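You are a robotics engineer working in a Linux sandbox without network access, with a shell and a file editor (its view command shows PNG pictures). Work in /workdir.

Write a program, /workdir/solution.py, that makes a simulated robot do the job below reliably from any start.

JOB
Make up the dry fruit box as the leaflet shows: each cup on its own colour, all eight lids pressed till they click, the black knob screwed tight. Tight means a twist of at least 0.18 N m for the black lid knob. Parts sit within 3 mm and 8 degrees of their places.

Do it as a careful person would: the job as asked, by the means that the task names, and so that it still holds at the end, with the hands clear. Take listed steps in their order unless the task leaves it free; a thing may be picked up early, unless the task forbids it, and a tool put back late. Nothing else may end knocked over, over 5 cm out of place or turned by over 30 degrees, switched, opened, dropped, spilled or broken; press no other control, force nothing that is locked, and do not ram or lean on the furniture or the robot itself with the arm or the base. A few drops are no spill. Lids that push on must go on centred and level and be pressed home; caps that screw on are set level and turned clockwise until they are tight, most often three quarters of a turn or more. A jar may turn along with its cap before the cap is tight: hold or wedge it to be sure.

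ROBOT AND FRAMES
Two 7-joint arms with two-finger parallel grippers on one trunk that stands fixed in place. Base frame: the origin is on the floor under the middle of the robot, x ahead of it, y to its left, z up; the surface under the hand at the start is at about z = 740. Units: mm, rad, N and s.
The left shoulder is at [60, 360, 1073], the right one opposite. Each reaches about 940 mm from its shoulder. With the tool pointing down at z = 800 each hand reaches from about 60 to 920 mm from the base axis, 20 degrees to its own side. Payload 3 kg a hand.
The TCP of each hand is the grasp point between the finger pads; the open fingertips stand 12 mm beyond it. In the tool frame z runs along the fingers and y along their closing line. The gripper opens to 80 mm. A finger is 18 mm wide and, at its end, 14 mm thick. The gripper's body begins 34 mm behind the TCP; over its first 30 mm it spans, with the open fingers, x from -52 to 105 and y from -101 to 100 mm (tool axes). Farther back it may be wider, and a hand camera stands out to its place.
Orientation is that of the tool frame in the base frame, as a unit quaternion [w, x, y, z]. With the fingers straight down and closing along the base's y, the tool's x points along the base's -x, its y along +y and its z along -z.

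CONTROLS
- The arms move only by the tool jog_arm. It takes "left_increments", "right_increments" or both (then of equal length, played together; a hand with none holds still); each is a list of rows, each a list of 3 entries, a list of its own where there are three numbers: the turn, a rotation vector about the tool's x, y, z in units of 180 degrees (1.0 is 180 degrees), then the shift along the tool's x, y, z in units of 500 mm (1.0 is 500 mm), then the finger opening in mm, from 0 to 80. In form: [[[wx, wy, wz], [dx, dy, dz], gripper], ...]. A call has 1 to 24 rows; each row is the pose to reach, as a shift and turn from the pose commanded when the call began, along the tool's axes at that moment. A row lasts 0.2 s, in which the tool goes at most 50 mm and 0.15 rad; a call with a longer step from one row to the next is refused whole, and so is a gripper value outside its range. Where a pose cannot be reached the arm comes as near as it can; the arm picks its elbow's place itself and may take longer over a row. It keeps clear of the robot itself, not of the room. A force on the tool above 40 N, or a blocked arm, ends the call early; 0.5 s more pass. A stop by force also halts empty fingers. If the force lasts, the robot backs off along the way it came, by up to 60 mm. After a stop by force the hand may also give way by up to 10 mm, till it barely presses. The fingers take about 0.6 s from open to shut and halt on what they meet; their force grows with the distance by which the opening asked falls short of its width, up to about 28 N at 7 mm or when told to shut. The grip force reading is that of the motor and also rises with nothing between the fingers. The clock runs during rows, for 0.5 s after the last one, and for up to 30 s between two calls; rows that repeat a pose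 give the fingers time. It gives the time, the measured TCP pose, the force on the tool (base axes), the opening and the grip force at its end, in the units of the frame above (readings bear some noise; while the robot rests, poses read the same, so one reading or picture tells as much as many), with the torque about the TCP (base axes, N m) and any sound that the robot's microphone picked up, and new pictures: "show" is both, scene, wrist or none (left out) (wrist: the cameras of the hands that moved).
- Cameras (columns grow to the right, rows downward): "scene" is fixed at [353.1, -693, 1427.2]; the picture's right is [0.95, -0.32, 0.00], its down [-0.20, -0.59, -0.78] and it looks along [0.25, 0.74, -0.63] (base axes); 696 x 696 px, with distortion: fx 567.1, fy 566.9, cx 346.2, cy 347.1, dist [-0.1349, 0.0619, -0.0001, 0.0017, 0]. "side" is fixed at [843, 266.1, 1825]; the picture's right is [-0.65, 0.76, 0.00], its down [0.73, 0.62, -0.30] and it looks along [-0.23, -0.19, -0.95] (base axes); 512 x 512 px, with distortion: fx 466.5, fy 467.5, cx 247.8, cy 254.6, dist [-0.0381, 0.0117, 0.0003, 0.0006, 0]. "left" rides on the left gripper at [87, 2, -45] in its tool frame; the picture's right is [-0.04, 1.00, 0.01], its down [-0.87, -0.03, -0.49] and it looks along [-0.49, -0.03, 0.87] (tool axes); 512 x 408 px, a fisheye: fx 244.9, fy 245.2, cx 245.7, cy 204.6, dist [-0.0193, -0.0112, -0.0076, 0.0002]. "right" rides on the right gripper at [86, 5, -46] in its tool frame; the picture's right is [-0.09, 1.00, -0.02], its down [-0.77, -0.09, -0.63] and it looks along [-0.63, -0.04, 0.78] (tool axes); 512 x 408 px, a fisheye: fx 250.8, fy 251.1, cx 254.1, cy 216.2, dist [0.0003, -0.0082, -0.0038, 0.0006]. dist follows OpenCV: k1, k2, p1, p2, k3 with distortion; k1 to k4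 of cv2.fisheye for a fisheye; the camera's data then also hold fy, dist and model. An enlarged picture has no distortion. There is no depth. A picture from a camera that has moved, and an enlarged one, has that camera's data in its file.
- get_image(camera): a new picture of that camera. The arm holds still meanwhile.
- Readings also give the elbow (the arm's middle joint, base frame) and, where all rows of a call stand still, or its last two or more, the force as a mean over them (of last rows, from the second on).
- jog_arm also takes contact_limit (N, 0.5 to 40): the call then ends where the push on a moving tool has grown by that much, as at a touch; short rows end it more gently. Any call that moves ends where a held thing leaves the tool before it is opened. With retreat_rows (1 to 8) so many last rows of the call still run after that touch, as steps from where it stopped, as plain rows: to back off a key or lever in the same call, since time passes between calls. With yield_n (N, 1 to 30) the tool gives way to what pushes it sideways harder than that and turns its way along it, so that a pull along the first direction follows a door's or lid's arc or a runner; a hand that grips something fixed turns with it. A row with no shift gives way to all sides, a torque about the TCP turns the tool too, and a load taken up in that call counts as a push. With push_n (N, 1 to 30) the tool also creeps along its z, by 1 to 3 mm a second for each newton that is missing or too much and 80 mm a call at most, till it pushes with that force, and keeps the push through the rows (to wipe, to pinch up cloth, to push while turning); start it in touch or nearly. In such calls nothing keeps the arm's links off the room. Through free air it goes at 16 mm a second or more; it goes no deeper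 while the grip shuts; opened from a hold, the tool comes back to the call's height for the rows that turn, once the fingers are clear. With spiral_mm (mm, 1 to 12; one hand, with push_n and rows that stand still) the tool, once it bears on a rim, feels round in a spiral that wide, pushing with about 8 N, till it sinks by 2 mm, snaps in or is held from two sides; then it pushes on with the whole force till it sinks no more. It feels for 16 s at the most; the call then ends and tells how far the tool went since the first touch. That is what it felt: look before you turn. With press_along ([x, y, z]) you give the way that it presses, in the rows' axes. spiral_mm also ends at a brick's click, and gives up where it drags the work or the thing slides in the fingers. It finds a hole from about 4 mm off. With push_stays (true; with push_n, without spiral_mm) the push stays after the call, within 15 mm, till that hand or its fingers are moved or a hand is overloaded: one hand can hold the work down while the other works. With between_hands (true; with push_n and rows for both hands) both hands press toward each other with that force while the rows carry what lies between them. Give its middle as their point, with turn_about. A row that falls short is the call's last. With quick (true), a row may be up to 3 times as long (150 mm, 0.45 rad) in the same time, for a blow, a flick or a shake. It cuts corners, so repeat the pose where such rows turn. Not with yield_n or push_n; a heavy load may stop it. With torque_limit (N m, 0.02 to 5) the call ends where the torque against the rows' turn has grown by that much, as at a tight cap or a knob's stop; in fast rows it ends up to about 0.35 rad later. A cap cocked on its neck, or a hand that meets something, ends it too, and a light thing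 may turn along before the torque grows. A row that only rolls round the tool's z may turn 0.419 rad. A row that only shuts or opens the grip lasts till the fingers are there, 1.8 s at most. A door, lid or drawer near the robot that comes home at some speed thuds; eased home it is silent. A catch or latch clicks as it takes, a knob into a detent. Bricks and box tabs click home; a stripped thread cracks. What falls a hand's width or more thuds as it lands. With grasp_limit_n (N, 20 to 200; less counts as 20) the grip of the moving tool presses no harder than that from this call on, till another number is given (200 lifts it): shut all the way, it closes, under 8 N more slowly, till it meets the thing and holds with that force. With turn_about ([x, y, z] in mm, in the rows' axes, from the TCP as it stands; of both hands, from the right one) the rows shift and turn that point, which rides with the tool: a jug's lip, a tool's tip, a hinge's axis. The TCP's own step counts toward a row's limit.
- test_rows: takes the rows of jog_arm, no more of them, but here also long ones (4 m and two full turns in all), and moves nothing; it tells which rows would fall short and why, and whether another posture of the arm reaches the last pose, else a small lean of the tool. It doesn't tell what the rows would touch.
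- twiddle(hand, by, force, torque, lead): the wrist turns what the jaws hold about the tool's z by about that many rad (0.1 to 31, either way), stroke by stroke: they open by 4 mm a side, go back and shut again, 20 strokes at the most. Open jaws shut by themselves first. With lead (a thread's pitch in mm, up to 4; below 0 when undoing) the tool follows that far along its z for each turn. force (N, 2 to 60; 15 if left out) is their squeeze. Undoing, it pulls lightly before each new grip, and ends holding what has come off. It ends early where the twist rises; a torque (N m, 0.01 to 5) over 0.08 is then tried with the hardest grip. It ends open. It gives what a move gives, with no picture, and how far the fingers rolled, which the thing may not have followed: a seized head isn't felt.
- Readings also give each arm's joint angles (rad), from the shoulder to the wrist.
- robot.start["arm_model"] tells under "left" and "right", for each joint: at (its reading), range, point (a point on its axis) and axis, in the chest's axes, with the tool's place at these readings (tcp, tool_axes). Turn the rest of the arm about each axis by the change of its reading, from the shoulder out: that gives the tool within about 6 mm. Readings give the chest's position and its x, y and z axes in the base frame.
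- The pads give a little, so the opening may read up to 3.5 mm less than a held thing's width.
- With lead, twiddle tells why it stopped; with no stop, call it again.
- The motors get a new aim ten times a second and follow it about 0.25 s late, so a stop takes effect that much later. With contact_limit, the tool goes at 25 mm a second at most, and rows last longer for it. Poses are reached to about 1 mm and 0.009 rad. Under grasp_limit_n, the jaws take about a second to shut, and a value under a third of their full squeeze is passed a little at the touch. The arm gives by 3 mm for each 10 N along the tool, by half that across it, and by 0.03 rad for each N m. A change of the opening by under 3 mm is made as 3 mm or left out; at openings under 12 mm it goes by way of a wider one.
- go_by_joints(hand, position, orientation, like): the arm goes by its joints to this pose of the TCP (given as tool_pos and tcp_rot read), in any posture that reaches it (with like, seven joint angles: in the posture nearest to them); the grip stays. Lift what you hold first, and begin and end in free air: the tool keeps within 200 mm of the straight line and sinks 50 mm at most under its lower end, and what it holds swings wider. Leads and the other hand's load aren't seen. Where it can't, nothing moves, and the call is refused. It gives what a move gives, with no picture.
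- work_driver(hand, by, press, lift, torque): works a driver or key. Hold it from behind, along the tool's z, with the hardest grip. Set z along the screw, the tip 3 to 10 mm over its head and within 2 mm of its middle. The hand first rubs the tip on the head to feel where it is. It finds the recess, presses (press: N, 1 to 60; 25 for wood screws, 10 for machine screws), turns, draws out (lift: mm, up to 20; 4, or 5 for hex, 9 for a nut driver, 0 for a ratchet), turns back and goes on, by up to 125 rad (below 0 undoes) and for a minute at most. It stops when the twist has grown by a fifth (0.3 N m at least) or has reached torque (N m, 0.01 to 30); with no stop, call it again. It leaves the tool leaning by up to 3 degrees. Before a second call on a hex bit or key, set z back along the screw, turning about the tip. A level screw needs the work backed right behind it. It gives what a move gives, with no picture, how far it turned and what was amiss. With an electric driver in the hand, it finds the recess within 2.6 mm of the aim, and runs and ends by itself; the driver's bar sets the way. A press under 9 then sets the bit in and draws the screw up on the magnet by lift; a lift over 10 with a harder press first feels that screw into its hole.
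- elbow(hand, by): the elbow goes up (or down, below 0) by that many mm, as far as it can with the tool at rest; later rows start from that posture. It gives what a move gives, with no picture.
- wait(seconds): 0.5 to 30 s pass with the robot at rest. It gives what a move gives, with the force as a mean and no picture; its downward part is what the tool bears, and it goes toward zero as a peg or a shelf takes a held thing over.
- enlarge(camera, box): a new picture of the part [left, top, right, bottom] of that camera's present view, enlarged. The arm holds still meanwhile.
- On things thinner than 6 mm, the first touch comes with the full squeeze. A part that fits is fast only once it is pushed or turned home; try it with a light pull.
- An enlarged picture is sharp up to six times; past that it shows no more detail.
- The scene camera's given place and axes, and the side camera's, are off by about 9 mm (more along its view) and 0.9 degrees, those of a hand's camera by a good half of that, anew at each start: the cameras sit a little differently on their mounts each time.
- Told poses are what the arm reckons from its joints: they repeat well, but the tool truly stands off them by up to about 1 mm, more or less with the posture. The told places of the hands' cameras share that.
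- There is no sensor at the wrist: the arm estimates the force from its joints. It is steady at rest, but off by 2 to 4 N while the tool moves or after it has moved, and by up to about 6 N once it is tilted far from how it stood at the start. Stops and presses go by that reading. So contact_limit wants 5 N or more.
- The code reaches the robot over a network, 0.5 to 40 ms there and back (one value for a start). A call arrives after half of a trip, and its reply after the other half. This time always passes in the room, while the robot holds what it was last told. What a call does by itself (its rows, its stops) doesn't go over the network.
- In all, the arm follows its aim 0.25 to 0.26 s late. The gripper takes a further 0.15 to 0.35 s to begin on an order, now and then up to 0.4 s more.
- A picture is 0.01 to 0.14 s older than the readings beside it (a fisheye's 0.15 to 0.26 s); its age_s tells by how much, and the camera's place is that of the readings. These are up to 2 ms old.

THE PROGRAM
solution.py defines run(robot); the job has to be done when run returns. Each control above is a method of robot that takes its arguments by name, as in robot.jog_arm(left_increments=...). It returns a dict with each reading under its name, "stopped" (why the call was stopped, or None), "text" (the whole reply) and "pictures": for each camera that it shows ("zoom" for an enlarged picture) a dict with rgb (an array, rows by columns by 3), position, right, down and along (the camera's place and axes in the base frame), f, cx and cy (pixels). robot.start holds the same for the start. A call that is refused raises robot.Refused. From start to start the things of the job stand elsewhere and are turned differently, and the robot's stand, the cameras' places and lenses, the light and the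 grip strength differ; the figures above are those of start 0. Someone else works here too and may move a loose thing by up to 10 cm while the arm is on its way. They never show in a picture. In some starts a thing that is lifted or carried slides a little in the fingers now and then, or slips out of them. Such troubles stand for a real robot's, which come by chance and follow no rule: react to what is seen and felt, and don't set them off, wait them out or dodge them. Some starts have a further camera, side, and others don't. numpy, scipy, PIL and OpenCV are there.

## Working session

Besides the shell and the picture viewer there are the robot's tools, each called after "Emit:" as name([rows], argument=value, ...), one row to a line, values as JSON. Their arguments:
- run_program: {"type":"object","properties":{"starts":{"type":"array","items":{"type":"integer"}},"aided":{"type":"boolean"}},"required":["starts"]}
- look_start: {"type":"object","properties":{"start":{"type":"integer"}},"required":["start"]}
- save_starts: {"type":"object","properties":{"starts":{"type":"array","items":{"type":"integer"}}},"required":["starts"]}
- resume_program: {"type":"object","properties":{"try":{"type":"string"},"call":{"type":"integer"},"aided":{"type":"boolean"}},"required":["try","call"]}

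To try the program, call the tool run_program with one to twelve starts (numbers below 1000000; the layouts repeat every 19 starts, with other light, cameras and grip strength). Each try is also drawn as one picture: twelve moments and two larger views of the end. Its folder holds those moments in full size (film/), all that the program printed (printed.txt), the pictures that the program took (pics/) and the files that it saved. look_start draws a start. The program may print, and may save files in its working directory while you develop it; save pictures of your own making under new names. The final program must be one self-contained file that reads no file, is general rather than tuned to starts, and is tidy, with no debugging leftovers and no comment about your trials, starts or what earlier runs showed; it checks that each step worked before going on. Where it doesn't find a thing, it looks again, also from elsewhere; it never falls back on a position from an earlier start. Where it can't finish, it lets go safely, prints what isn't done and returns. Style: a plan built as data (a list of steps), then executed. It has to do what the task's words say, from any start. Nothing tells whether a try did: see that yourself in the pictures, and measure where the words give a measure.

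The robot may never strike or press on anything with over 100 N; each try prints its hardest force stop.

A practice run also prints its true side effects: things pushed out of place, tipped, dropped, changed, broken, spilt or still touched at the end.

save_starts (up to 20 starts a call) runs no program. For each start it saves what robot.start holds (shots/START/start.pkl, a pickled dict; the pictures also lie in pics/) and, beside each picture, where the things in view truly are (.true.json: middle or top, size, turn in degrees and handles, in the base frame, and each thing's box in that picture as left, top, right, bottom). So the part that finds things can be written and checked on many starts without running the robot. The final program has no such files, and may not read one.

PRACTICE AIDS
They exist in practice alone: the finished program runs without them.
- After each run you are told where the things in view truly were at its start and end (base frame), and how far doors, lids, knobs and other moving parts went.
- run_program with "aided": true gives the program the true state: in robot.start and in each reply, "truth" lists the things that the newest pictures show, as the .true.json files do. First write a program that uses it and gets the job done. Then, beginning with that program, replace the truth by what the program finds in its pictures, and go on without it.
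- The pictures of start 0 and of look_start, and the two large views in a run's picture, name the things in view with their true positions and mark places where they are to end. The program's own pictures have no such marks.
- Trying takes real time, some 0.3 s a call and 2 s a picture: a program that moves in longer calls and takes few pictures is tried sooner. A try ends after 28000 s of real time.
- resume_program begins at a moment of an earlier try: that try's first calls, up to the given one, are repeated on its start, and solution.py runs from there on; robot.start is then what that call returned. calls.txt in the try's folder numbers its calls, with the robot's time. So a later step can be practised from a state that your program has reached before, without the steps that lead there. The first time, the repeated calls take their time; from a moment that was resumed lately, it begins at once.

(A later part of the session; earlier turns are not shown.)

```bash
cd /workdir; sed -n 220,440p src/f_*.py; cat src/g_*.py
```

```text
        while len(chosen) < 6:
            chosen.append(int(np.linalg.norm(traits[:, None] - traits[chosen], axis=-1).min(1).argmax()))
        views, marks = [], []
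        for T in sorted((poses[i] for i in chosen), key=lambda T: -arm.posture(T)[1]):
            self.use(arm).move(T, rest=1)
            view = arm.look(centre + UP * 15, 115)
            score, middles, colours = spot_seats(view, centre, 150)
            print('cal', round(score, 1), round(norm(view.T[:3, 3] - centre)))  #dev
            if score > 4:
                seats = SEATS[[self.seat_colours.index(colour) for colour in colours]]
                views.append(view)
                marks += [(view, seats, view.project(middles), np.tile(normal, (7, 1))) for normal in np.eye(2)]
        if len(views) < 4:
            raise Trouble("the box is hidden from a hand's camera")
        return views, marks

    # -- the loose parts

    def candidates(self, kind, view, centre, half, colour=""):
        """Guesses at things on the level plane round centre, the likeliest first; with a colour, at a cup that fell over."""
        step, rings = 2., KINDS[kind].shape.rings
        hub = UP * rings[0][3] * self.scale
        rgb, points, seen = view.plan(centre + hub, half, step)
        radii = [ring[2] * self.scale / step for ring in rings[:2]]
        if kind == "knob" or colour:
            blot = (likeness(rgb)[COLOURS.index(colour)] if colour else blackness(rgb)) * seen
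            score = disc_mean(blot, .8 * radii[0]) - .8 * disc_mean(blot, 2 * radii[1]) + .15
        else:
            score = ring_score(rgb, seen, radii)
            if kind == "collar":
                score *= np.clip(5 * disc_mean(likeness(rgb)[COLOURS.index("yellow")], radii[0]), 0, 1)
        score = cv2.GaussianBlur(score, (0, 0), .8)
        peaks = (score == cv2.dilate(score, np.ones((15, 15)))) & (score > .36)
        guess = replace(self.part(kind, pose(-hub)), colour=colour)
        guess = guess.tumbled_to(heading(0.)).moved(hub / 2) if colour else guess
        return [guess.moved(point) for point in points[peaks][np.argsort(-score[peaks])]]

    def examine(self, guess, view):
        """The thing as this view shows it near the guess, or None if it is not there."""
        if self.in_box(guess.hub):
            view = view.past(self.filled_box)
        if guess.kind == "knob" or guess.fallen:
            others, slack, reach = map(guess.tumbled_to, [UP, -UP] + leanings(1.45, 18)), leeway(15, 8, .3, .3), 12.
        else:
            others, slack, reach = map(guess.turned_to, [UP] + leanings(.22, 8) + leanings(.45, 8)), leeway(15, 6, .4), 8.
        others = [*others, *guess.along_sight(view, (-8, -4, 4, 8))]
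        thing = settle(guess, view, slack, others, reach)
        upended = [thing.turned_to(-UP), guess.turned_to(-UP)] * (guess.kind == "knob")
        level = settle(thing.turned_to(UP), view, leeway(15, 6), upended, 5.)
        if level.match > thing.match - (.15 if thing.tilt * girth(thing) < 3 else .03):
            thing = level
        if thing.kind == "cup" and thing.fallen:
            thing = right_way_round(thing, view)
        thing.tint = tint = tint_of(thing, view)
        colours = ["yellow"] if thing.kind == "collar" else [thing.colour] if thing.colour else COLOURS
        looks_right = {"knob": blackness(tint) > .3, "lid": hsv(tint)[1] < .45 or self.in_box(thing.hub),
                       "cover": True}.get(thing.kind, any(unlike(tint, colour) < 1 for colour in colours))
        floor = -4 if self.in_box(thing.hub) else -BOARD - (18 if thing.shape.smooth else 8)
        lies_low = floor < lowest(thing) - self.board < (90 if self.in_box(thing.hub, girth(thing)) else 10)
        rim = view.project(thing.hub + girth(thing) * heading(turns(12)))
        whole = view.holds(rim).mean() > (.4 if thing.kind == "cover" else .9)
        print('    ex', thing.kind, thing.colour, thing.foot.round(1), round(np.degrees(thing.tilt)), round(thing.match, 2), tint.round(), looks_right, lies_low, whole)  #dev
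        return thing if thing.match > self.GOOD[thing.kind] and looks_right and lies_low and whole else None

    def in_box(self, point, margin=5.):
        return norm((point - self.box.foot)[:2]) < BOX_RADIUS * self.scale + margin

    def on_table(self, point):
        ahead, aside, _ = carried(np.linalg.inv(self.frame), point)
        return ahead < 300 and abs(aside) < 680 and not self.in_box(point)

    def scan(self, view, centre, half):
        """Looks for parts on the table; of those seen now and before, the clearest are kept."""
        found = list(self.loose)
        for kind in ("cover", "cup", "lid", "collar", "knob"):
            misses = 0
            for guess in self.candidates(kind, view, np.array([*centre[:2], self.board - 3]), half):
                sure = [thing for thing in found if thing.match > .88]
                enough = kind != "cup" and sum(thing.kind == kind for thing in sure) >= self.wanted[guess.part]
                if misses < 8 and self.on_table(guess.hub) and not enough and not overlaps(guess, sure):
                    thing = self.examine(guess, view.arm.look(guess.hub, 45) if kind == "knob" else view)
                    found += [thing] if thing else []
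                    misses += not thing
        self.loose = []
        for thing in sorted(found, key=lambda thing: -thing.match - girth(thing) / 100):
            if (thing.kind == "cup" or thing.part in self.lacking()) and not overlaps(thing, self.loose):
                self.loose.append(thing)
        self.name_cups()

    def name_cups(self):
        """Shares out the wanted colours among the loose cups, so that a colour cast cannot swap two of them."""
        cups = [thing for thing in self.loose if thing.kind == "cup"]
        colours = [colour for kind, colour in self.wanted if kind == "cup"]
        gaps = np.array([unlike(cup.tint, colour) for cup in cups for colour in colours]).reshape(len(cups), len(colours))
        costs = np.where(gaps < 1, gaps ** 2 - 3 * np.array([cup.match for cup in cups])[:, None], 9)
        self.loose = [thing for thing in self.loose if thing not in cups]
        for i, j in zip(*linear_sum_assignment(costs)):
            if gaps[i, j] < 1:
                cups[i].colour = colours[j]
                self.loose.append(cups[i])

    def search_fallen(self, view, centre, half):
        """Takes a closer look at each patch that has a lost cup's colour."""
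        for colour in [colour for kind, colour in self.lacking() if kind == "cup"]:
            guesses = [guess for guess in self.candidates("cup", view, np.array([*centre[:2], self.board]), half, colour)
                       if not overlaps(guess, self.loose) and self.depth(guess.hub) < self.back + 60]
            seen = filter(None, (self.examine(guess, view.arm.look(guess.point(17), 60)) for guess in guesses[:4]))
            self.loose += sorted(seen, key=lambda thing: -thing.match)[:1]

    def search_box(self):
        """Looks for lost parts that have fallen into the box or onto it."""
        view = self.look_down(self.box.point(BOX_RIM), 230, 135)
        for part in self.lacking():
            known = [thing for thing in self.fitted if thing.kind == part[0]]

            def is_new(thing):
                return not any(norm(thing.along_sight(view, [other.hub[2] - thing.hub[2]])[0].hub - other.hub) < 8 for other in known)

            guesses = [guess for level in range(0, 80, 11) for guess in
                       list(filter(is_new, self.candidates(part[0], view, self.box.point(level), 140 + KINDS[part[0]].bulk[0][0])))[:4]]
            seen = [self.examine(replace(guess, colour=part[1]), view) for guess in guesses]
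            seen = [thing for thing in seen if thing and is_new(thing) and thing.match > self.GOOD[thing.kind] + .08]
            self.loose += sorted(seen, key=lambda thing: -thing.match)[:1]

    def lacking(self):
        return self.wanted - Counter(thing.part for thing in self.loose)

    def survey(self, near=None, least=0, height=340):
        """Looks over the table, from more and more places while a wanted thing is not found."""
        places = [(-30, y) for y in (-330, -120, 120, 350)]
        places += [(x, y) for y in (480, 240, 0, -240, -480, -640) for x in (-160, 70)]
        targets = [carried(self.frame, [x, y, 0]) for x, y in places]
        if near is not None:
            targets = [np.array([*near[:2], self.board])] + sorted(targets, key=lambda target: norm(target - near))
        for count, target in enumerate(targets):
            if count < least or self.lacking():
                with suppress(Trouble):
                    view = self.look_down(target, height)
                    self.scan(view, target, 280)
                    if not least:
                        self.search_fallen(view, target, 280)
                    if count == least and self.lacking():
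                        self.search_box()

    def true_up(self, arm):
        """Finds the wrist's axis in its camera's view, by rolling the hand over a part."""
        things = [thing for thing in self.loose if thing.kind in ("cup", "lid") and thing.tilt < .01]
        things.sort(key=lambda thing: abs(norm(thing.foot - arm.shoulder) - 600) + 2 * self.depth(thing.foot))
        for thing in things[:4]:
            views, marks = [], []
            for roll, height in ((1.2, 165), (1.2, 95), (-.1, 95), (-1.4, 95), (-2.7, 95), (-1.9, 165)):
                axes = tool_axes(bearing(thing.foot - arm.shoulder) + arm.sign * roll)
                self.travel(arm, pose([*thing.foot[:2], self.board + height], axes))
                view = arm.look(thing.hub, 48)
                seen = settle(thing, view, leeway(15, 6))
                print('roll', seen.foot.round(1), round(seen.match, 2))  #dev
                if seen.match < .65:
                    break
                views.append(view)
                marks.append(find_edges(seen, view, 1.)[0])
            else:
                before = arm.mount_error
                seen = fit(thing, views, leeway(5, 1, mount=.5), (1.2, 1), marks)
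                print('trued', seen.foot.round(1), round(seen.match, 2), arm.mount_error[:3, 3].round(1), [fit(seen, [v], leeway(15, 6)).foot.round(1).tolist() for v in views])  #dev
                if seen.match > .65:
                    return
                arm.mount_error = before
        raise Trouble("the pictures from a hand do not agree")

    # -- room to move

    def mark_out(self):
        """Notes where the board surely is, and the line behind which the leaflet and other things stand."""
        rim = self.box.foot + 80 * heading(turns(12))
        level = [thing.foot for thing in self.loose if thing.tilt < .01 and thing.foot[2] > self.board - 5]
        self.area = cv2.convexHull(np.vstack([rim, *level])[:, :2].astype(np.float32))
        self.back = BOX_RADIUS + 25
        for thing in self.loose:
            self.make_room(thing)

    def make_room(self, thing):
        """Where a part lies, the leaflet is not; one that is off the board may lie right against it."""
        self.back = max(self.back, self.depth(thing.hub) + girth(thing) + (15 if lowest(thing) > self.board - 6 else 2))

    def depth(self, points):
        """How far behind the box's first place the points lie."""
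        return (points - self.frame[:3, 3]) @ self.frame[:3, 0]

    def backdrop(self, points):
        """How high the leaflet may stand at these places."""
        return self.board - BOARD + (self.depth(points) - self.back) / .6

    def travel(self, arm, goal, held=None):
        """Takes the hand to a pose, over all that stands on the table but no higher than it has to."""
        points = np.vstack(hand_points(arm.width))
        if held:
            points = np.vstack([points, carried(np.linalg.inv(arm.T), underside(held))])
        top = self.box.foot[2] + self.scale * (BOX_RIM + (28 if self.covered else 0))
        path = [arm.aim] + arm.between(arm.aim, goal, 30 if held else 44, .13)
        heights = []
        for T in path:
            room = carried(T, points)
            over_box = np.linalg.norm((room - self.box.foot)[:, :2], axis=1) < BOX_RADIUS * self.scale + 25
            floor = np.maximum(np.where(over_box, top, self.board + 36), self.backdrop(room)) + 12
            heights.append(T[2, 3] + np.max(floor - room[:, 2]))
        heights = maximum_filter1d(heights, 3)
        heights = np.minimum(np.maximum.accumulate(heights), np.maximum.accumulate(heights[::-1])[::-1])
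        if not held:
            heights = np.maximum(heights, [T[2, 3] for T in path])
        reply = self.use(arm).move(*map(at_height, path, heights), goal, opening=None if held else WIDE, rest=1)
        if reply["stopped"] or norm((arm.T - goal)[:3, 3]) > 8:
            raise Trouble(f"the {arm.side} hand did not get to where it was sent: {reply['stopped'] or 'out of reach'}")


# ---------------------------------------------------------------- planning how to take and put a part

HOVER = 62.         # the hand's height over a part while it looks at it
DETOUR = 3.         # what it costs to put a part down and take it anew
AWKWARD = 18.       # a cost that makes a wider search worth while
# The hand cannot turn a part over by quite a right angle without touching the board. A part taken at
# the first pitch is put down as if held at the second, and settles by the difference.
EASED = {1.22: 1., 2.2: 1.95, 2.78: 2.53}


@dataclass(frozen=True)
class Grip:
    pitch: float    # the fingers' lean against the part's axis
    shift: float    # how far that axis lies off the middle of the pads
    short: float    # by how much the fingers stop short of a full hold

    @property
    def cost(self):
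        return 4 * min(abs(self.pitch), .5) ** 2 + (self.shift / 5) ** 4 + .2 * self.short

    @property
    def eased(self):
        return replace(self, pitch=np.sign(self.pitch) * EASED.get(abs(self.pitch), abs(self.pitch)))

    def tool(self, thing, yaw, cant=0.):
        """The tool's pose on the thing; yaw counts round the thing's axis, and a cant will tip the thing as it is gripped."""
        low, high = np.array(KINDS[thing.kind].hold) * thing.scale
        height, depth = (low + high + self.short * np.cos(self.pitch)) / 2, (high - low - self.short) / 2
        if thing.kind in ("lid", "cover", "collar") and abs(self.pitch) < 1:
            height = low + depth * np.cos(self.pitch) + 9 * abs(np.sin(self.pitch)) + 23 * abs(cant)
        axes = rot(swing(UP, thing.axis)) @ rot(heading(yaw) * cant) @ tool_axes(yaw, self.pitch)
        return pose(thing.foot + thing.axis * height - axes @ [self.shift, 0, TIP - depth], axes)


@dataclass
class Stance:
    """A way for a hand to stand at a thing."""
    cost: float
    thing: Thing
    T: np.ndarray
    gap: float      # the room that is left round the fingers


@dataclass
class Route:
    cost: float
    arm: Arm = None
    take: Stance = None
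    put: Stance = None
    grip: Grip = None


def way_out(T):
    """The direction nearest to up in which open fingers leave what is between them."""
    return unit(UP - T[2, 1] * T[:3, 1])


class Planner:
    """Chooses the arm, the grip and, where one reach will not do, a place to put the part down on the way."""

    def __init__(self, bench, thing, thorough=False):
        self.bench, self.thing = bench, thing
        self.cants = (0, .08, -.08, .16, -.16) if thorough else (0,)
        others = [other for other in bench.loose + bench.fitted if other is not thing]
        self.obstacles = np.array([(0, 0, 0, 0)] + [
            (*other.point(top / 2)[:2], other.scale * (radius + top / 2 * np.sin(other.tilt)),
             max(other.point(top)[2], other.foot[2]) + radius * np.sin(other.tilt))
            for other in others for radius, top in KINDS[other.kind].bulk])
        pitches = (.12, .25, .42) + (.33, .6, .8) * thorough + (np.pi / 2, *EASED, *EASED.values()) * thing.fallen
        shifts = (0, 2.5, -2.5, 4.5, -4.5) if thing.kind == "cup" and not thing.fallen else (0,)
        depths = {"cup": (0, 3, 6), "knob": (0, 2.5, 5)}.get(thing.kind, (0,))
        self.grips = [Grip(*values) for values in itertools.product((0, *pitches, *-np.array(pitches)), shifts, depths)]

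    def gaps(self, thing, T, opening):
        """The room left between the fingers and other things, between them and the box's wall, and round the hand's body."""
        bench = self.bench
        fingers, body = (carried(T, points) for points in hand_points(opening))
        if fingers[:, 2].min() < lowest(thing) + .5:
            return np.full(3, -np.inf)
        points = np.vstack([fingers, body])
        beside = np.linalg.norm(points[:, None, :2] - self.obstacles[:, :2], axis=-1) - self.obstacles[:, 2]
        things = np.maximum(beside, 3 * (points[:, 2:] - self.obstacles[:, 3])).min(1)
        things = np.minimum(things, (points[:, 2] - bench.backdrop(points)) / 2)
        local = bench.box.local(points)
        outside = (np.hypot(local[:, 0], local[:, 1]) - BOX_RADIUS) * (-1 if bench.in_box(thing.hub) else 1)
        wall = np.maximum(outside - 1.2, local[:, 2] - BOX_RIM)
        radius, top = KINDS[thing.kind].bulk[0]
        local = thing.local(body)
        own = np.maximum(np.hypot(local[:, 0], local[:, 1]) - radius, np.abs(local[:, 2] - top / 2) - top / 2)
        floor = body[:, 2].min() - min(bench.board, lowest(thing) + 4)
        count = len(fingers)
        room = min(things[count:].min(), wall[count:].min(), own.min(), floor + 2) - 3
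        return np.array([things[:count].min(), wall[:count].min(), room])

    def stances(self, thing, grips):
        """The best stance at the thing for each arm and grip that has one."""
        seat = thing.kind == "cup" and self.bench.in_box(thing.hub)
        first = bearing(thing.axis if thing.tilt > .01 else thing.foot - self.bench.box.foot)
        yaws = first + np.concatenate([turns(24)] + [turns(2) + off for off in (-.17, -.1, -.05, .05, .1, .17) if seat])
        cants = self.cants if thing is self.thing else (0,)
        opening = KINDS[thing.kind].width * thing.scale + (3 if seat else 8)

        @lru_cache(maxsize=None)
        def options(arm, pitch):
            """The yaws and cants that the arm can take, the easiest first."""
            found = []
            for yaw, cant in itertools.product(yaws, cants) if norm(thing.hub - arm.shoulder) < 1000 else ():
                T = Grip(pitch, 0, 0).tool(thing, yaw, cant)
                if T[2, 2] < -.35 and abs(T[2, 1]) < .2:
                    strain = max(arm.strain(T), arm.strain(shifted(T, UP * HOVER)))
                    lean = 4 * (1 + T[2, 2]) + 8 * abs(T[2, 1]) + (girth(thing) * cant) ** 2 / 6
                    snags = sum(6 * (T[:3, 1] @ line) ** 6 for line in thing.snags)
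                    found.append((strain + lean + snags + .15 * (1 + T[0, 0]), yaw, cant))
            return sorted(found)

        table = {}
        for arm, grip in itertools.product(self.bench.arms, grips):
            best = Stance(np.inf, thing, None, 0)
            for cost, yaw, cant in options(arm, grip.pitch):
                if cost >= best.cost:
                    break
                T = grip.tool(thing, yaw, cant)
                gaps = self.gaps(thing, T, opening)
                cost += np.sum((np.maximum(5 - gaps, 0) / 3) ** 2) * (1 - grip.short / 20)
                if cost < best.cost and np.all(gaps > [-8 if seat else -2.5, -2, 0]):
                    best = Stance(cost, thing, T, gaps[:2].min())
            if best.cost < np.inf:
                table[arm, grip] = best
        return table

    def resting_places(self):
        """The thing as it could be put down on free parts of the board, where both arms reach it best."""
        bench, thing = self.bench, self.thing
        blocks = np.vstack([self.obstacles[:, :3], [*bench.box.foot[:2], BOX_RADIUS * bench.scale + 10]])
        spots = []
        for x, y in itertools.product(range(300, 800, 12), range(-400, 450, 12)):
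            room = (np.hypot(blocks[:, 0] - x, blocks[:, 1] - y) - blocks[:, 2]).min() - girth(thing)
            if room > 12 and cv2.pointPolygonTest(bench.area, (x, y), True) > 18:
                spots.append((np.hypot(x - 430, y) - 4 * min(room, 110 if thing.fallen else 40), x, y))
        chosen = []
        for _, x, y in sorted(spots):
            if len(chosen) < 5 and all(np.hypot(x - a, y - b) > 70 for a, b in chosen):
                chosen.append((x, y))
        axes = [UP] + leanings(np.pi / 2, 4) * thing.fallen
        return [bench.on_board(replace(thing, T=pose([x, y, 0]), snags=()).turned_to(axis)) for x, y in chosen for axis in axes]

    @staticmethod
    def join(takes, puts):
        routes = [Route(take.cost + put.cost + grip.cost + extra, arm, take, put, grip) for (arm, grip), take in takes.items()
                  for extra, put in enumerate((puts.get((arm, grip)), puts.get((arm, grip.eased)))) if put]
        return min(routes, key=lambda route: route.cost, default=Route(np.inf))

    def route(self, goal):
        """The first leg of the best way to bring the thing to the goal."""
        takes = self.stances(self.thing, self.grips)
        puts = self.stances(goal, [grip for grip in self.grips if abs(grip.pitch) < (.01 if goal.kind == "knob" else .5)])
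        best = self.join(takes, puts)
        least = min((put.cost + grip.cost for (_, grip), put in puts.items()), default=np.inf)
        if best.cost > least + DETOUR:
            stops = [self.stances(place, self.grips) for place in self.resting_places()]
            hops = np.array([[self.join(stop, other).cost + DETOUR for other in stops] for stop in stops])
            rests = np.array([self.join(stop, puts).cost for stop in stops])
            for _ in stops[:2]:
                rests = np.minimum(rests, (hops + rests).min(1))
            for stop, rest in zip(stops, rests):
                leg = self.join(takes, stop)
                best = min(best, replace(leg, cost=leg.cost + DETOUR + rest), key=lambda route: route.cost)
        return best
```

```bash
cd /workdir; cat src/h_*.py
```

```text
# ---------------------------------------------------------------- the job

@dataclass(frozen=True)
class Step:
    kind: str           # the part
    seat: str           # the colour of the seat that it belongs to
    finish: str         # how it is made fast: the name of a method of Job

    @property
    def part(self):
        return self.kind, self.seat if self.kind == "cup" else ""

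    @property
    def loose_fit(self):
        return self.finish in ("set_in", "slip_on")

    def __str__(self):
        return {"cup": f"{self.seat} cup", "lid": f"lid of the {self.seat} cup", "cover": "window lid"}.get(self.kind, self.kind)


LEAFLET = (("red",), ("blue", "yellow"), ("purple", "orange"), ("white", "green"))
PLAN = [Step(kind, seat, finish) for seats in LEAFLET
        for kind, finish in (("cup", "set_in"), ("lid", "click_on")) for seat in seats]
PLAN += [Step("cover", "", "click_on"), Step("collar", "", "slip_on"), Step("knob", "", "screw_on")]

BASES = {"lid": "cup", "collar": "cover", "knob": "collar"}     # what each part goes on
TIGHT = .18     # N m


def brought(thing, goal):
    """The least motion that takes the thing to the goal's place and axis."""
    return pose(goal.foot, rot(swing(thing.axis, goal.axis))) @ pose(-thing.foot)


@contextmanager
def noting_snag(thing, stance):
    """After a trouble, the thing is next taken along another line."""
    try:
        yield
    except Trouble:
        thing.snags += (stance.T[:3, 1],)
        raise


class Job:
    ATTEMPTS = 9

    def __init__(self, robot):
        self.robot = robot
        self.arms = [Arm(robot, side) for side in ("left", "right")]
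        self.bench = Bench(self.arms, [step.part for step in PLAN])
        self.arm = None
        self.box_lost = False
        self.load = None        # the thing in the fingers, placed in the tool frame

    @property
    def held(self):
        return replace(self.load, T=self.arm.T @ self.load.T)

    @property
    def holding(self):
        return bool(self.load) and self.arm.width > KINDS[self.load.kind].width * self.load.scale - 6 and self.arm.squeeze > 8

    def prepare(self):
        bench = self.bench
        self.persist("finding the box", bench.find_box)
        bench.survey(least=4)
        bench.mark_out()
        for t in bench.loose: print('FOUND', t.kind, t.colour, t.foot.round(1), round(np.degrees(t.tilt)), round(t.match, 2))  #dev
        print('LACK', bench.lacking())  #dev
        for arm in self.arms:
            self.persist(f"truing up the {arm.side} camera", bench.true_up, arm)

    def sight(self, step):
        """Measures anew what the part is to go on, from the hand that holds the part; gives its place."""
        bench, arm = self.bench, self.arm
        view = arm.look() if step.kind == "cover" or bench.covered else arm.look(bench.box.point(20), 110)
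        if not bench.track_box(view if step.kind == "cover" else view.past(as_block(self.held))):
            self.box_lost = True
            raise Trouble("the box is not where it was")
        if step.kind in BASES:
            base = bench.place_of(BASES[step.kind], step.seat)
            view = arm.look(base.hub, 42 if step.kind == "lid" else 28).past(as_block(self.held), bench.filled_box)
            seen = settle(base, view, leeway(10, 1.5), reach=4.)
            print('sight', base.kind, (seen.foot - base.foot).round(1), round(seen.match, 2))  #dev
            if seen.match > .55:
                bench.box = bench.box.moved(seen.foot - base.foot)
        return bench.place_of(step.kind, step.seat)

    # -- taking

    def choose(self, step):
        """Of the things that would do, the one nearest to the box that has given the least trouble."""
        bench = self.bench
        bench.loose = [thing for thing in bench.loose if len(thing.snags) < 6]
        for height in (280, 390):
            if not any(thing.part == step.part for thing in bench.loose):
                bench.survey(height=height)
        things = [thing for thing in bench.loose if thing.part == step.part]
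        if not things:
            raise DeadEnd(f"the {step} is not to be seen")
        return min(things, key=lambda thing: (len(thing.snags) // 2, norm(thing.foot - bench.box.foot)))

    def hover(self, thing, goal):
        """Brings a hand over the thing, and looks; gives the route for the thing as it is seen from there."""
        bench = self.bench
        for _ in range(4):
            bench.make_room(thing)
            route = Planner(bench, thing).route(goal)
            if route.cost > AWKWARD:
                route = Planner(bench, thing, thorough=True).route(goal)
            if route.cost == np.inf:
                thing.snags += (UP, UP)
                raise Trouble("no hand can get at it")
            print('route', route.arm.side, round(route.cost, 1), 'final' if route.put.thing is goal else route.put.thing.foot.round(), 'gaps', round(route.take.gap, 1), round(route.put.gap, 1), route.grip.pitch, route.grip.shift, route.grip.short)  #dev
            self.arm = route.arm
            with noting_snag(thing, route.take):
                bench.travel(self.arm, shifted(route.take.T, HOVER * way_out(route.take.T)))
            seen = bench.examine(thing, self.arm.look(thing.hub, girth(thing) + 24))
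            if not seen:
                bench.loose.remove(thing)
                bench.survey(thing.hub)
                raise Trouble("it is no longer where it was")
            motion = brought(thing, seen)
            close = norm(seen.hub - thing.hub) < 7 and norm(seen.axis - thing.axis) < .08
            thing.T = seen.T
            if close:
                route.take.T = motion @ route.take.T
                return route
        raise Trouble("the pictures of it do not agree")

    def take(self, thing, stance):
        arm, width = self.arm, KINDS[thing.kind].width * thing.scale
        out = way_out(stance.T)
        top = underside(thing)[:, 2].max() if thing.fallen else thing.point(KINDS[thing.kind].bulk[-1][1])[2]
        if self.bench.in_box(thing.hub, girth(thing) + 25):
            top = max(top, self.bench.box.point(BOX_RIM)[2])
        depth = top - carried(stance.T, hand_points(width)[0])[:, 2].min() + 4 + girth(thing) * .3 * (thing.tilt > .1)
        arm.move(shifted(stance.T, depth * out), opening=width + 8 + 2 * np.clip(stance.gap - 2.5, -1.5, 4), step=20, rest=2)
        if all(arm.move(stance.T, step=5, contact_limit=limit)["stopped"] and norm((arm.T - stance.T)[:3, 3]) > 2 for limit in (7, 8)):
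            raise Trouble("the fingers met something on their way down")
        arm.move(arm.aim, opening=width - 9, rest=4)
        print('grip', round(arm.width - width, 1), (arm.T - stance.T)[:3, 3].round(1))  #dev
        if not -5 < arm.width - width < 2.5:
            raise Trouble("the fingers did not close on it")
        load = replace(thing, T=np.linalg.inv(arm.T) @ thing.T, snags=())
        load = load.turned_to(unit(load.axis * [1, 0, 1]))      # the pads square it and centre it
        self.load = load.moved(load.foot * [0, -1, 0])
        self.bench.loose.remove(thing)
        if arm.move(shifted(arm.aim, 24 * out), step=8)["stopped"] or not self.holding:
            raise Trouble("it did not come up with the hand")

    def check_grip(self):
        """Measures how the part sits in the fingers, which press a thin cup oval."""
        arm, held, across = self.arm, self.held, self.load.T[1, :3]
        give = max(0, 1 - (arm.width + .7) / (2 * girth(held))) * (held.kind == "cup")
        squash = pose(0, np.eye(3) - give * np.outer(across, across))
        held.T = held.T @ squash
        view = arm.look() if held.kind == "cover" else arm.look(held.hub, girth(held) + 16)
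        slid = [held.moved(-UP * drop) for drop in range(2, 15, 2)]
        kept = settle(held, view, leeway(3, 6), slid, reach=2.)
        axes = [rot(arm.T[:3, 1] * angle) @ held.axis for angle in (-.3, -.15, .15, .3)]
        free = settle(kept, view, leeway(3, 6, turn=.2 * arm.T[:3, 1]), map(kept.turned_to, axes), reach=4.)
        print('in hand', (kept.foot - held.foot).round(1), round(kept.match, 2), np.degrees(swing(held.axis, free.axis) @ arm.T[:3, :3]).round(1), round(free.match, 2), 'foot', carried(np.linalg.inv(arm.T), kept.foot).round(1))  #dev
        seen = free if free.match > kept.match + .08 and norm(free.axis - kept.axis) * girth(held) > .9 else kept
        if seen.match < (.68 if held.shape.smooth else .45):
            raise Trouble("it does not sit in the fingers as it should")
        self.load = replace(seen, T=np.linalg.inv(arm.T) @ seen.T @ np.linalg.inv(squash))

    def let_go(self, spare=8.):
        """Opens the fingers and draws the hand back; gives the thing as it was left."""
        arm, thing = self.arm, self.held
        arm.move(arm.aim, opening=KINDS[thing.kind].width * thing.scale + spare, rest=4)
        self.load = None
        out = way_out(arm.aim)
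        arm.move(shifted(arm.aim, 8 * out), shifted(arm.aim, 20 * out), shifted(arm.aim, HOVER * out), step=22)
        arm.move(arm.aim, opening=WIDE)
        return thing

    def lower(self, goal, start, beyond=1.):
        """Lowers the part to the goal, slowly from start mm above it; gives how far it stayed short."""
        arm, bench = self.arm, self.bench
        T = brought(self.held, goal) @ arm.T
        entry = max(start + 4, bench.box.point(BOX_RIM)[2] + 5 - goal.foot[2] if bench.in_box(goal.hub) else 0)
        arm.move(at_height(T, max(arm.aim[2, 3], T[2, 3] + entry)), shifted(T, UP * entry), step=15, rest=1)
        for height, step, limit in ((start, 5, 8), (-beyond, 2, 6), (-beyond, 1.5, 9)):
            if self.holding and self.held.foot[2] - goal.foot[2] > height + 2.5:
                T = shifted(arm.aim, goal.foot - self.held.foot)
                arm.move(at_height(T, arm.aim[2, 3] - .5), shifted(T, UP * height), step=step, contact_limit=limit)
                print('lower', (self.held.foot - goal.foot).round(1))  #dev
        if not self.holding:
            raise Trouble("it left the fingers")
        return self.held.foot[2] - goal.foot[2]

    def fetch(self, thing, step):
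        """Ends with the thing in the fingers, over its place."""
        for _ in range(5):
            goal = self.bench.place_of(step.kind, step.seat)
            route = self.hover(thing, goal)
            with noting_snag(thing, route.take):
                self.take(thing, route.take)
            final = route.put.thing is goal
            rise = {"cup": 72, "lid": 55, "cover": 30, "collar": 50, "knob": 40}[step.kind] if final else 48
            self.bench.travel(self.arm, shifted(route.put.T, UP * rise * self.bench.scale), self.held)
            self.check_grip()
            if final:
                return
            place = replace(thing, T=route.put.T @ np.linalg.inv(route.take.T) @ thing.T)
            self.lower(self.bench.on_board(place) if thing.fallen else route.put.thing, 6, 2.5)
            thing = self.let_go()
            self.bench.loose.append(thing)
        raise Trouble("it cannot be brought to its place")

    # -- making parts fast

    def press(self, force, rows, **options):
        arm = self.arm
        return arm.play([arm.aim] * rows, push_n=force, press_along=(-arm.aim[2, :3]).round(3).tolist(), **options)

    def set_in(self, goal):
        short = self.lower(goal, 15)
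        if short > 16:
            raise Trouble("something is in its way")
        if short > 3.5:
            self.press(6, 4, spiral_mm=3)
            print('pressed', (self.held.foot - goal.foot).round(1))  #dev
        self.let_go(3.)

    def click_on(self, goal):
        clicks = self.arm.clicks
        if self.lower(goal, 12) < 12:
            for options in ({}, {"spiral_mm": 3}):
                self.press(28, 12, **options)
                print('pressed', (self.held.foot - goal.foot).round(1))  #dev
                if self.arm.clicks > clicks and (options or self.held.foot[2] < goal.foot[2] + 2):
                    self.let_go()
                    return
        raise Trouble("it did not click")

    def slip_on(self, goal):
        if self.lower(goal, 25) > 3:
            self.press(8, 6, spiral_mm=3)
            print('pressed', (self.held.foot - goal.foot).round(1))  #dev
        if self.held.foot[2] > goal.foot[2] + 10:
            raise Trouble("it does not go over the stud")
        self.let_go()

    def screw_on(self, goal):
        arm = self.arm
        arm.wind_back(2.8)
        if self.lower(goal, THREAD + 8, 0) > THREAD + 5:
            raise Trouble("it does not sit on the stud")
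        arm.turn(2.8, push_n=4)
        for _ in range(8):
            if arm.twiddle(by=25, force=20, torque=.07, lead=LEAD)["stopped"] and self.tighten():
                self.let_go()
                return
        arm.twiddle(by=-31, force=60, lead=-LEAD)
        raise Trouble("it does not get tight")

    def tighten(self):
        """Turns the knob on in short steps, pushing so that the box stays; tells whether the twist was enough."""
        arm = self.arm
        arm.wind_back(2.)
        idle = np.mean([arm.turn(.08) for _ in range(8)])
        arm.move(arm.aim, opening=0, rest=6)
        if not self.holding:
            raise Trouble("it is no longer between the fingers")
        twists = []
        while len(twists) < 3 or len(twists) < 14 and np.mean(twists[-3:]) < 1.5 * TIGHT:
            twists.append(arm.turn(.08, push_n=8) - idle)
        twist = np.mean(twists[-3 if len(twists) < 14 else -8:])
        print('twists', round(idle, 2), np.round(twists, 2))  #dev
        print(f"knob: twist {twist:.2f} N m")
        return twist > 1.1 * TIGHT

    # -- doing a step, and doing it again

    def attempt(self, step):
        bench = self.bench
        thing = self.choose(step)
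        if step.loose_fit and bench.in_place(thing, step.seat):
            bench.loose.remove(thing)
        else:
            self.fetch(thing, step)
            getattr(self, step.finish)(self.sight(step))
            self.confirm(step)
        bench.done.append((step.kind, step.seat))
        bench.wanted -= Counter([step.part])

    def confirm(self, step):
        """Looks at the part that the hand has just left; one that gave no click or twist has to be seen in its place."""
        bench = self.bench
        goal = bench.place_of(step.kind, step.seat)
        view = self.arm.look() if step.kind == "cover" else self.arm.look(goal.hub, girth(goal) + 20)
        view = view.past(bench.filled_box)
        seen = settle(goal, view, leeway(6, .5))
        free = settle(seen, view, leeway(6, 4, .2), [goal.turned_to(axis).moved(UP * 4) for axis in leanings(.18, 12)])
        print('PLACED', step, (seen.foot - goal.foot).round(1), round(seen.match, 2), 'free', round(np.degrees(free.tilt)), round(free.foot[2] - goal.foot[2]), round(free.match, 2))  #dev
        if free.match > seen.match + .12:
            seen = free
        if not step.loose_fit:
            return
        if not bench.track_box(self.arm.look().past(as_block(seen))):
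            bench.refind_box()
        if seen.match < .55 or not bench.in_place(seen, step.seat):
            bench.loose += [replace(seen, tint=tint_of(seen, view))] * (seen.match > .6)
            bench.survey(goal.hub)
            raise Trouble("it does not sit in its place")

    def put_down(self):
        """Leaves what the hand holds on a free part of the board."""
        arm, bench = self.arm, self.bench
        arm.move(shifted(arm.aim, UP * 30), step=10)
        for place, yaw in itertools.product(Planner(bench, self.held).resting_places(), (0, .8, -.8)):
            T = pose(place.foot, rot(UP * yaw)) @ pose(-self.held.foot) @ arm.T
            if self.holding and arm.strain(T) < 3:
                bench.travel(arm, shifted(T, UP * (50 + self.held.foot[2] - lowest(self.held))), self.held)
                self.lower(bench.on_board(self.held), 15, 15)
                bench.loose.append(self.let_go())
                return

    def recover(self):
        """Frees the hand after a trouble, and looks for what has been lost."""
        arm, bench = self.arm, self.bench
        if self.holding:
            with suppress(Trouble):
                self.put_down()
        if self.holding:
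            arm.move(at_height(arm.aim, bench.board), step=5, contact_limit=7)
        if arm:
            lost, self.load = self.load, None
            arm.move(arm.aim, opening=arm.width + 8 * (arm.squeeze > 8), rest=3)
            arm.move(shifted(arm.aim, way_out(arm.aim) * 40), step=15)
            where = arm.T[:3, 3]
            if self.box_lost:
                self.box_lost = False
                bench.refind_box()
            if lost:
                bench.survey(where)

    def persist(self, name, action, *arguments):
        for _ in range(self.ATTEMPTS):
            try:
                return action(*arguments)
            except (Trouble, self.robot.Refused) as trouble:
                print(f"{name}: {trouble}")
                print('TROUBLE', name, trouble)  #dev
                self.recover()
        raise DeadEnd(f"{name} failed {self.ATTEMPTS} times")


def run(robot):
    job, steps = Job(robot), list(PLAN)
    try:
        job.prepare()
        while steps:
            print('STEP', steps[0])  #dev
            job.persist(steps[0], job.attempt, steps[0])
            steps.pop(0)
        print("The box is made up.")
    except (DeadEnd, Trouble, robot.Refused) as trouble:
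        print(f"Stopped: {trouble}. Not done: {', '.join(map(str, steps))}.")
    for arm in job.arms:
        arm.park()
```

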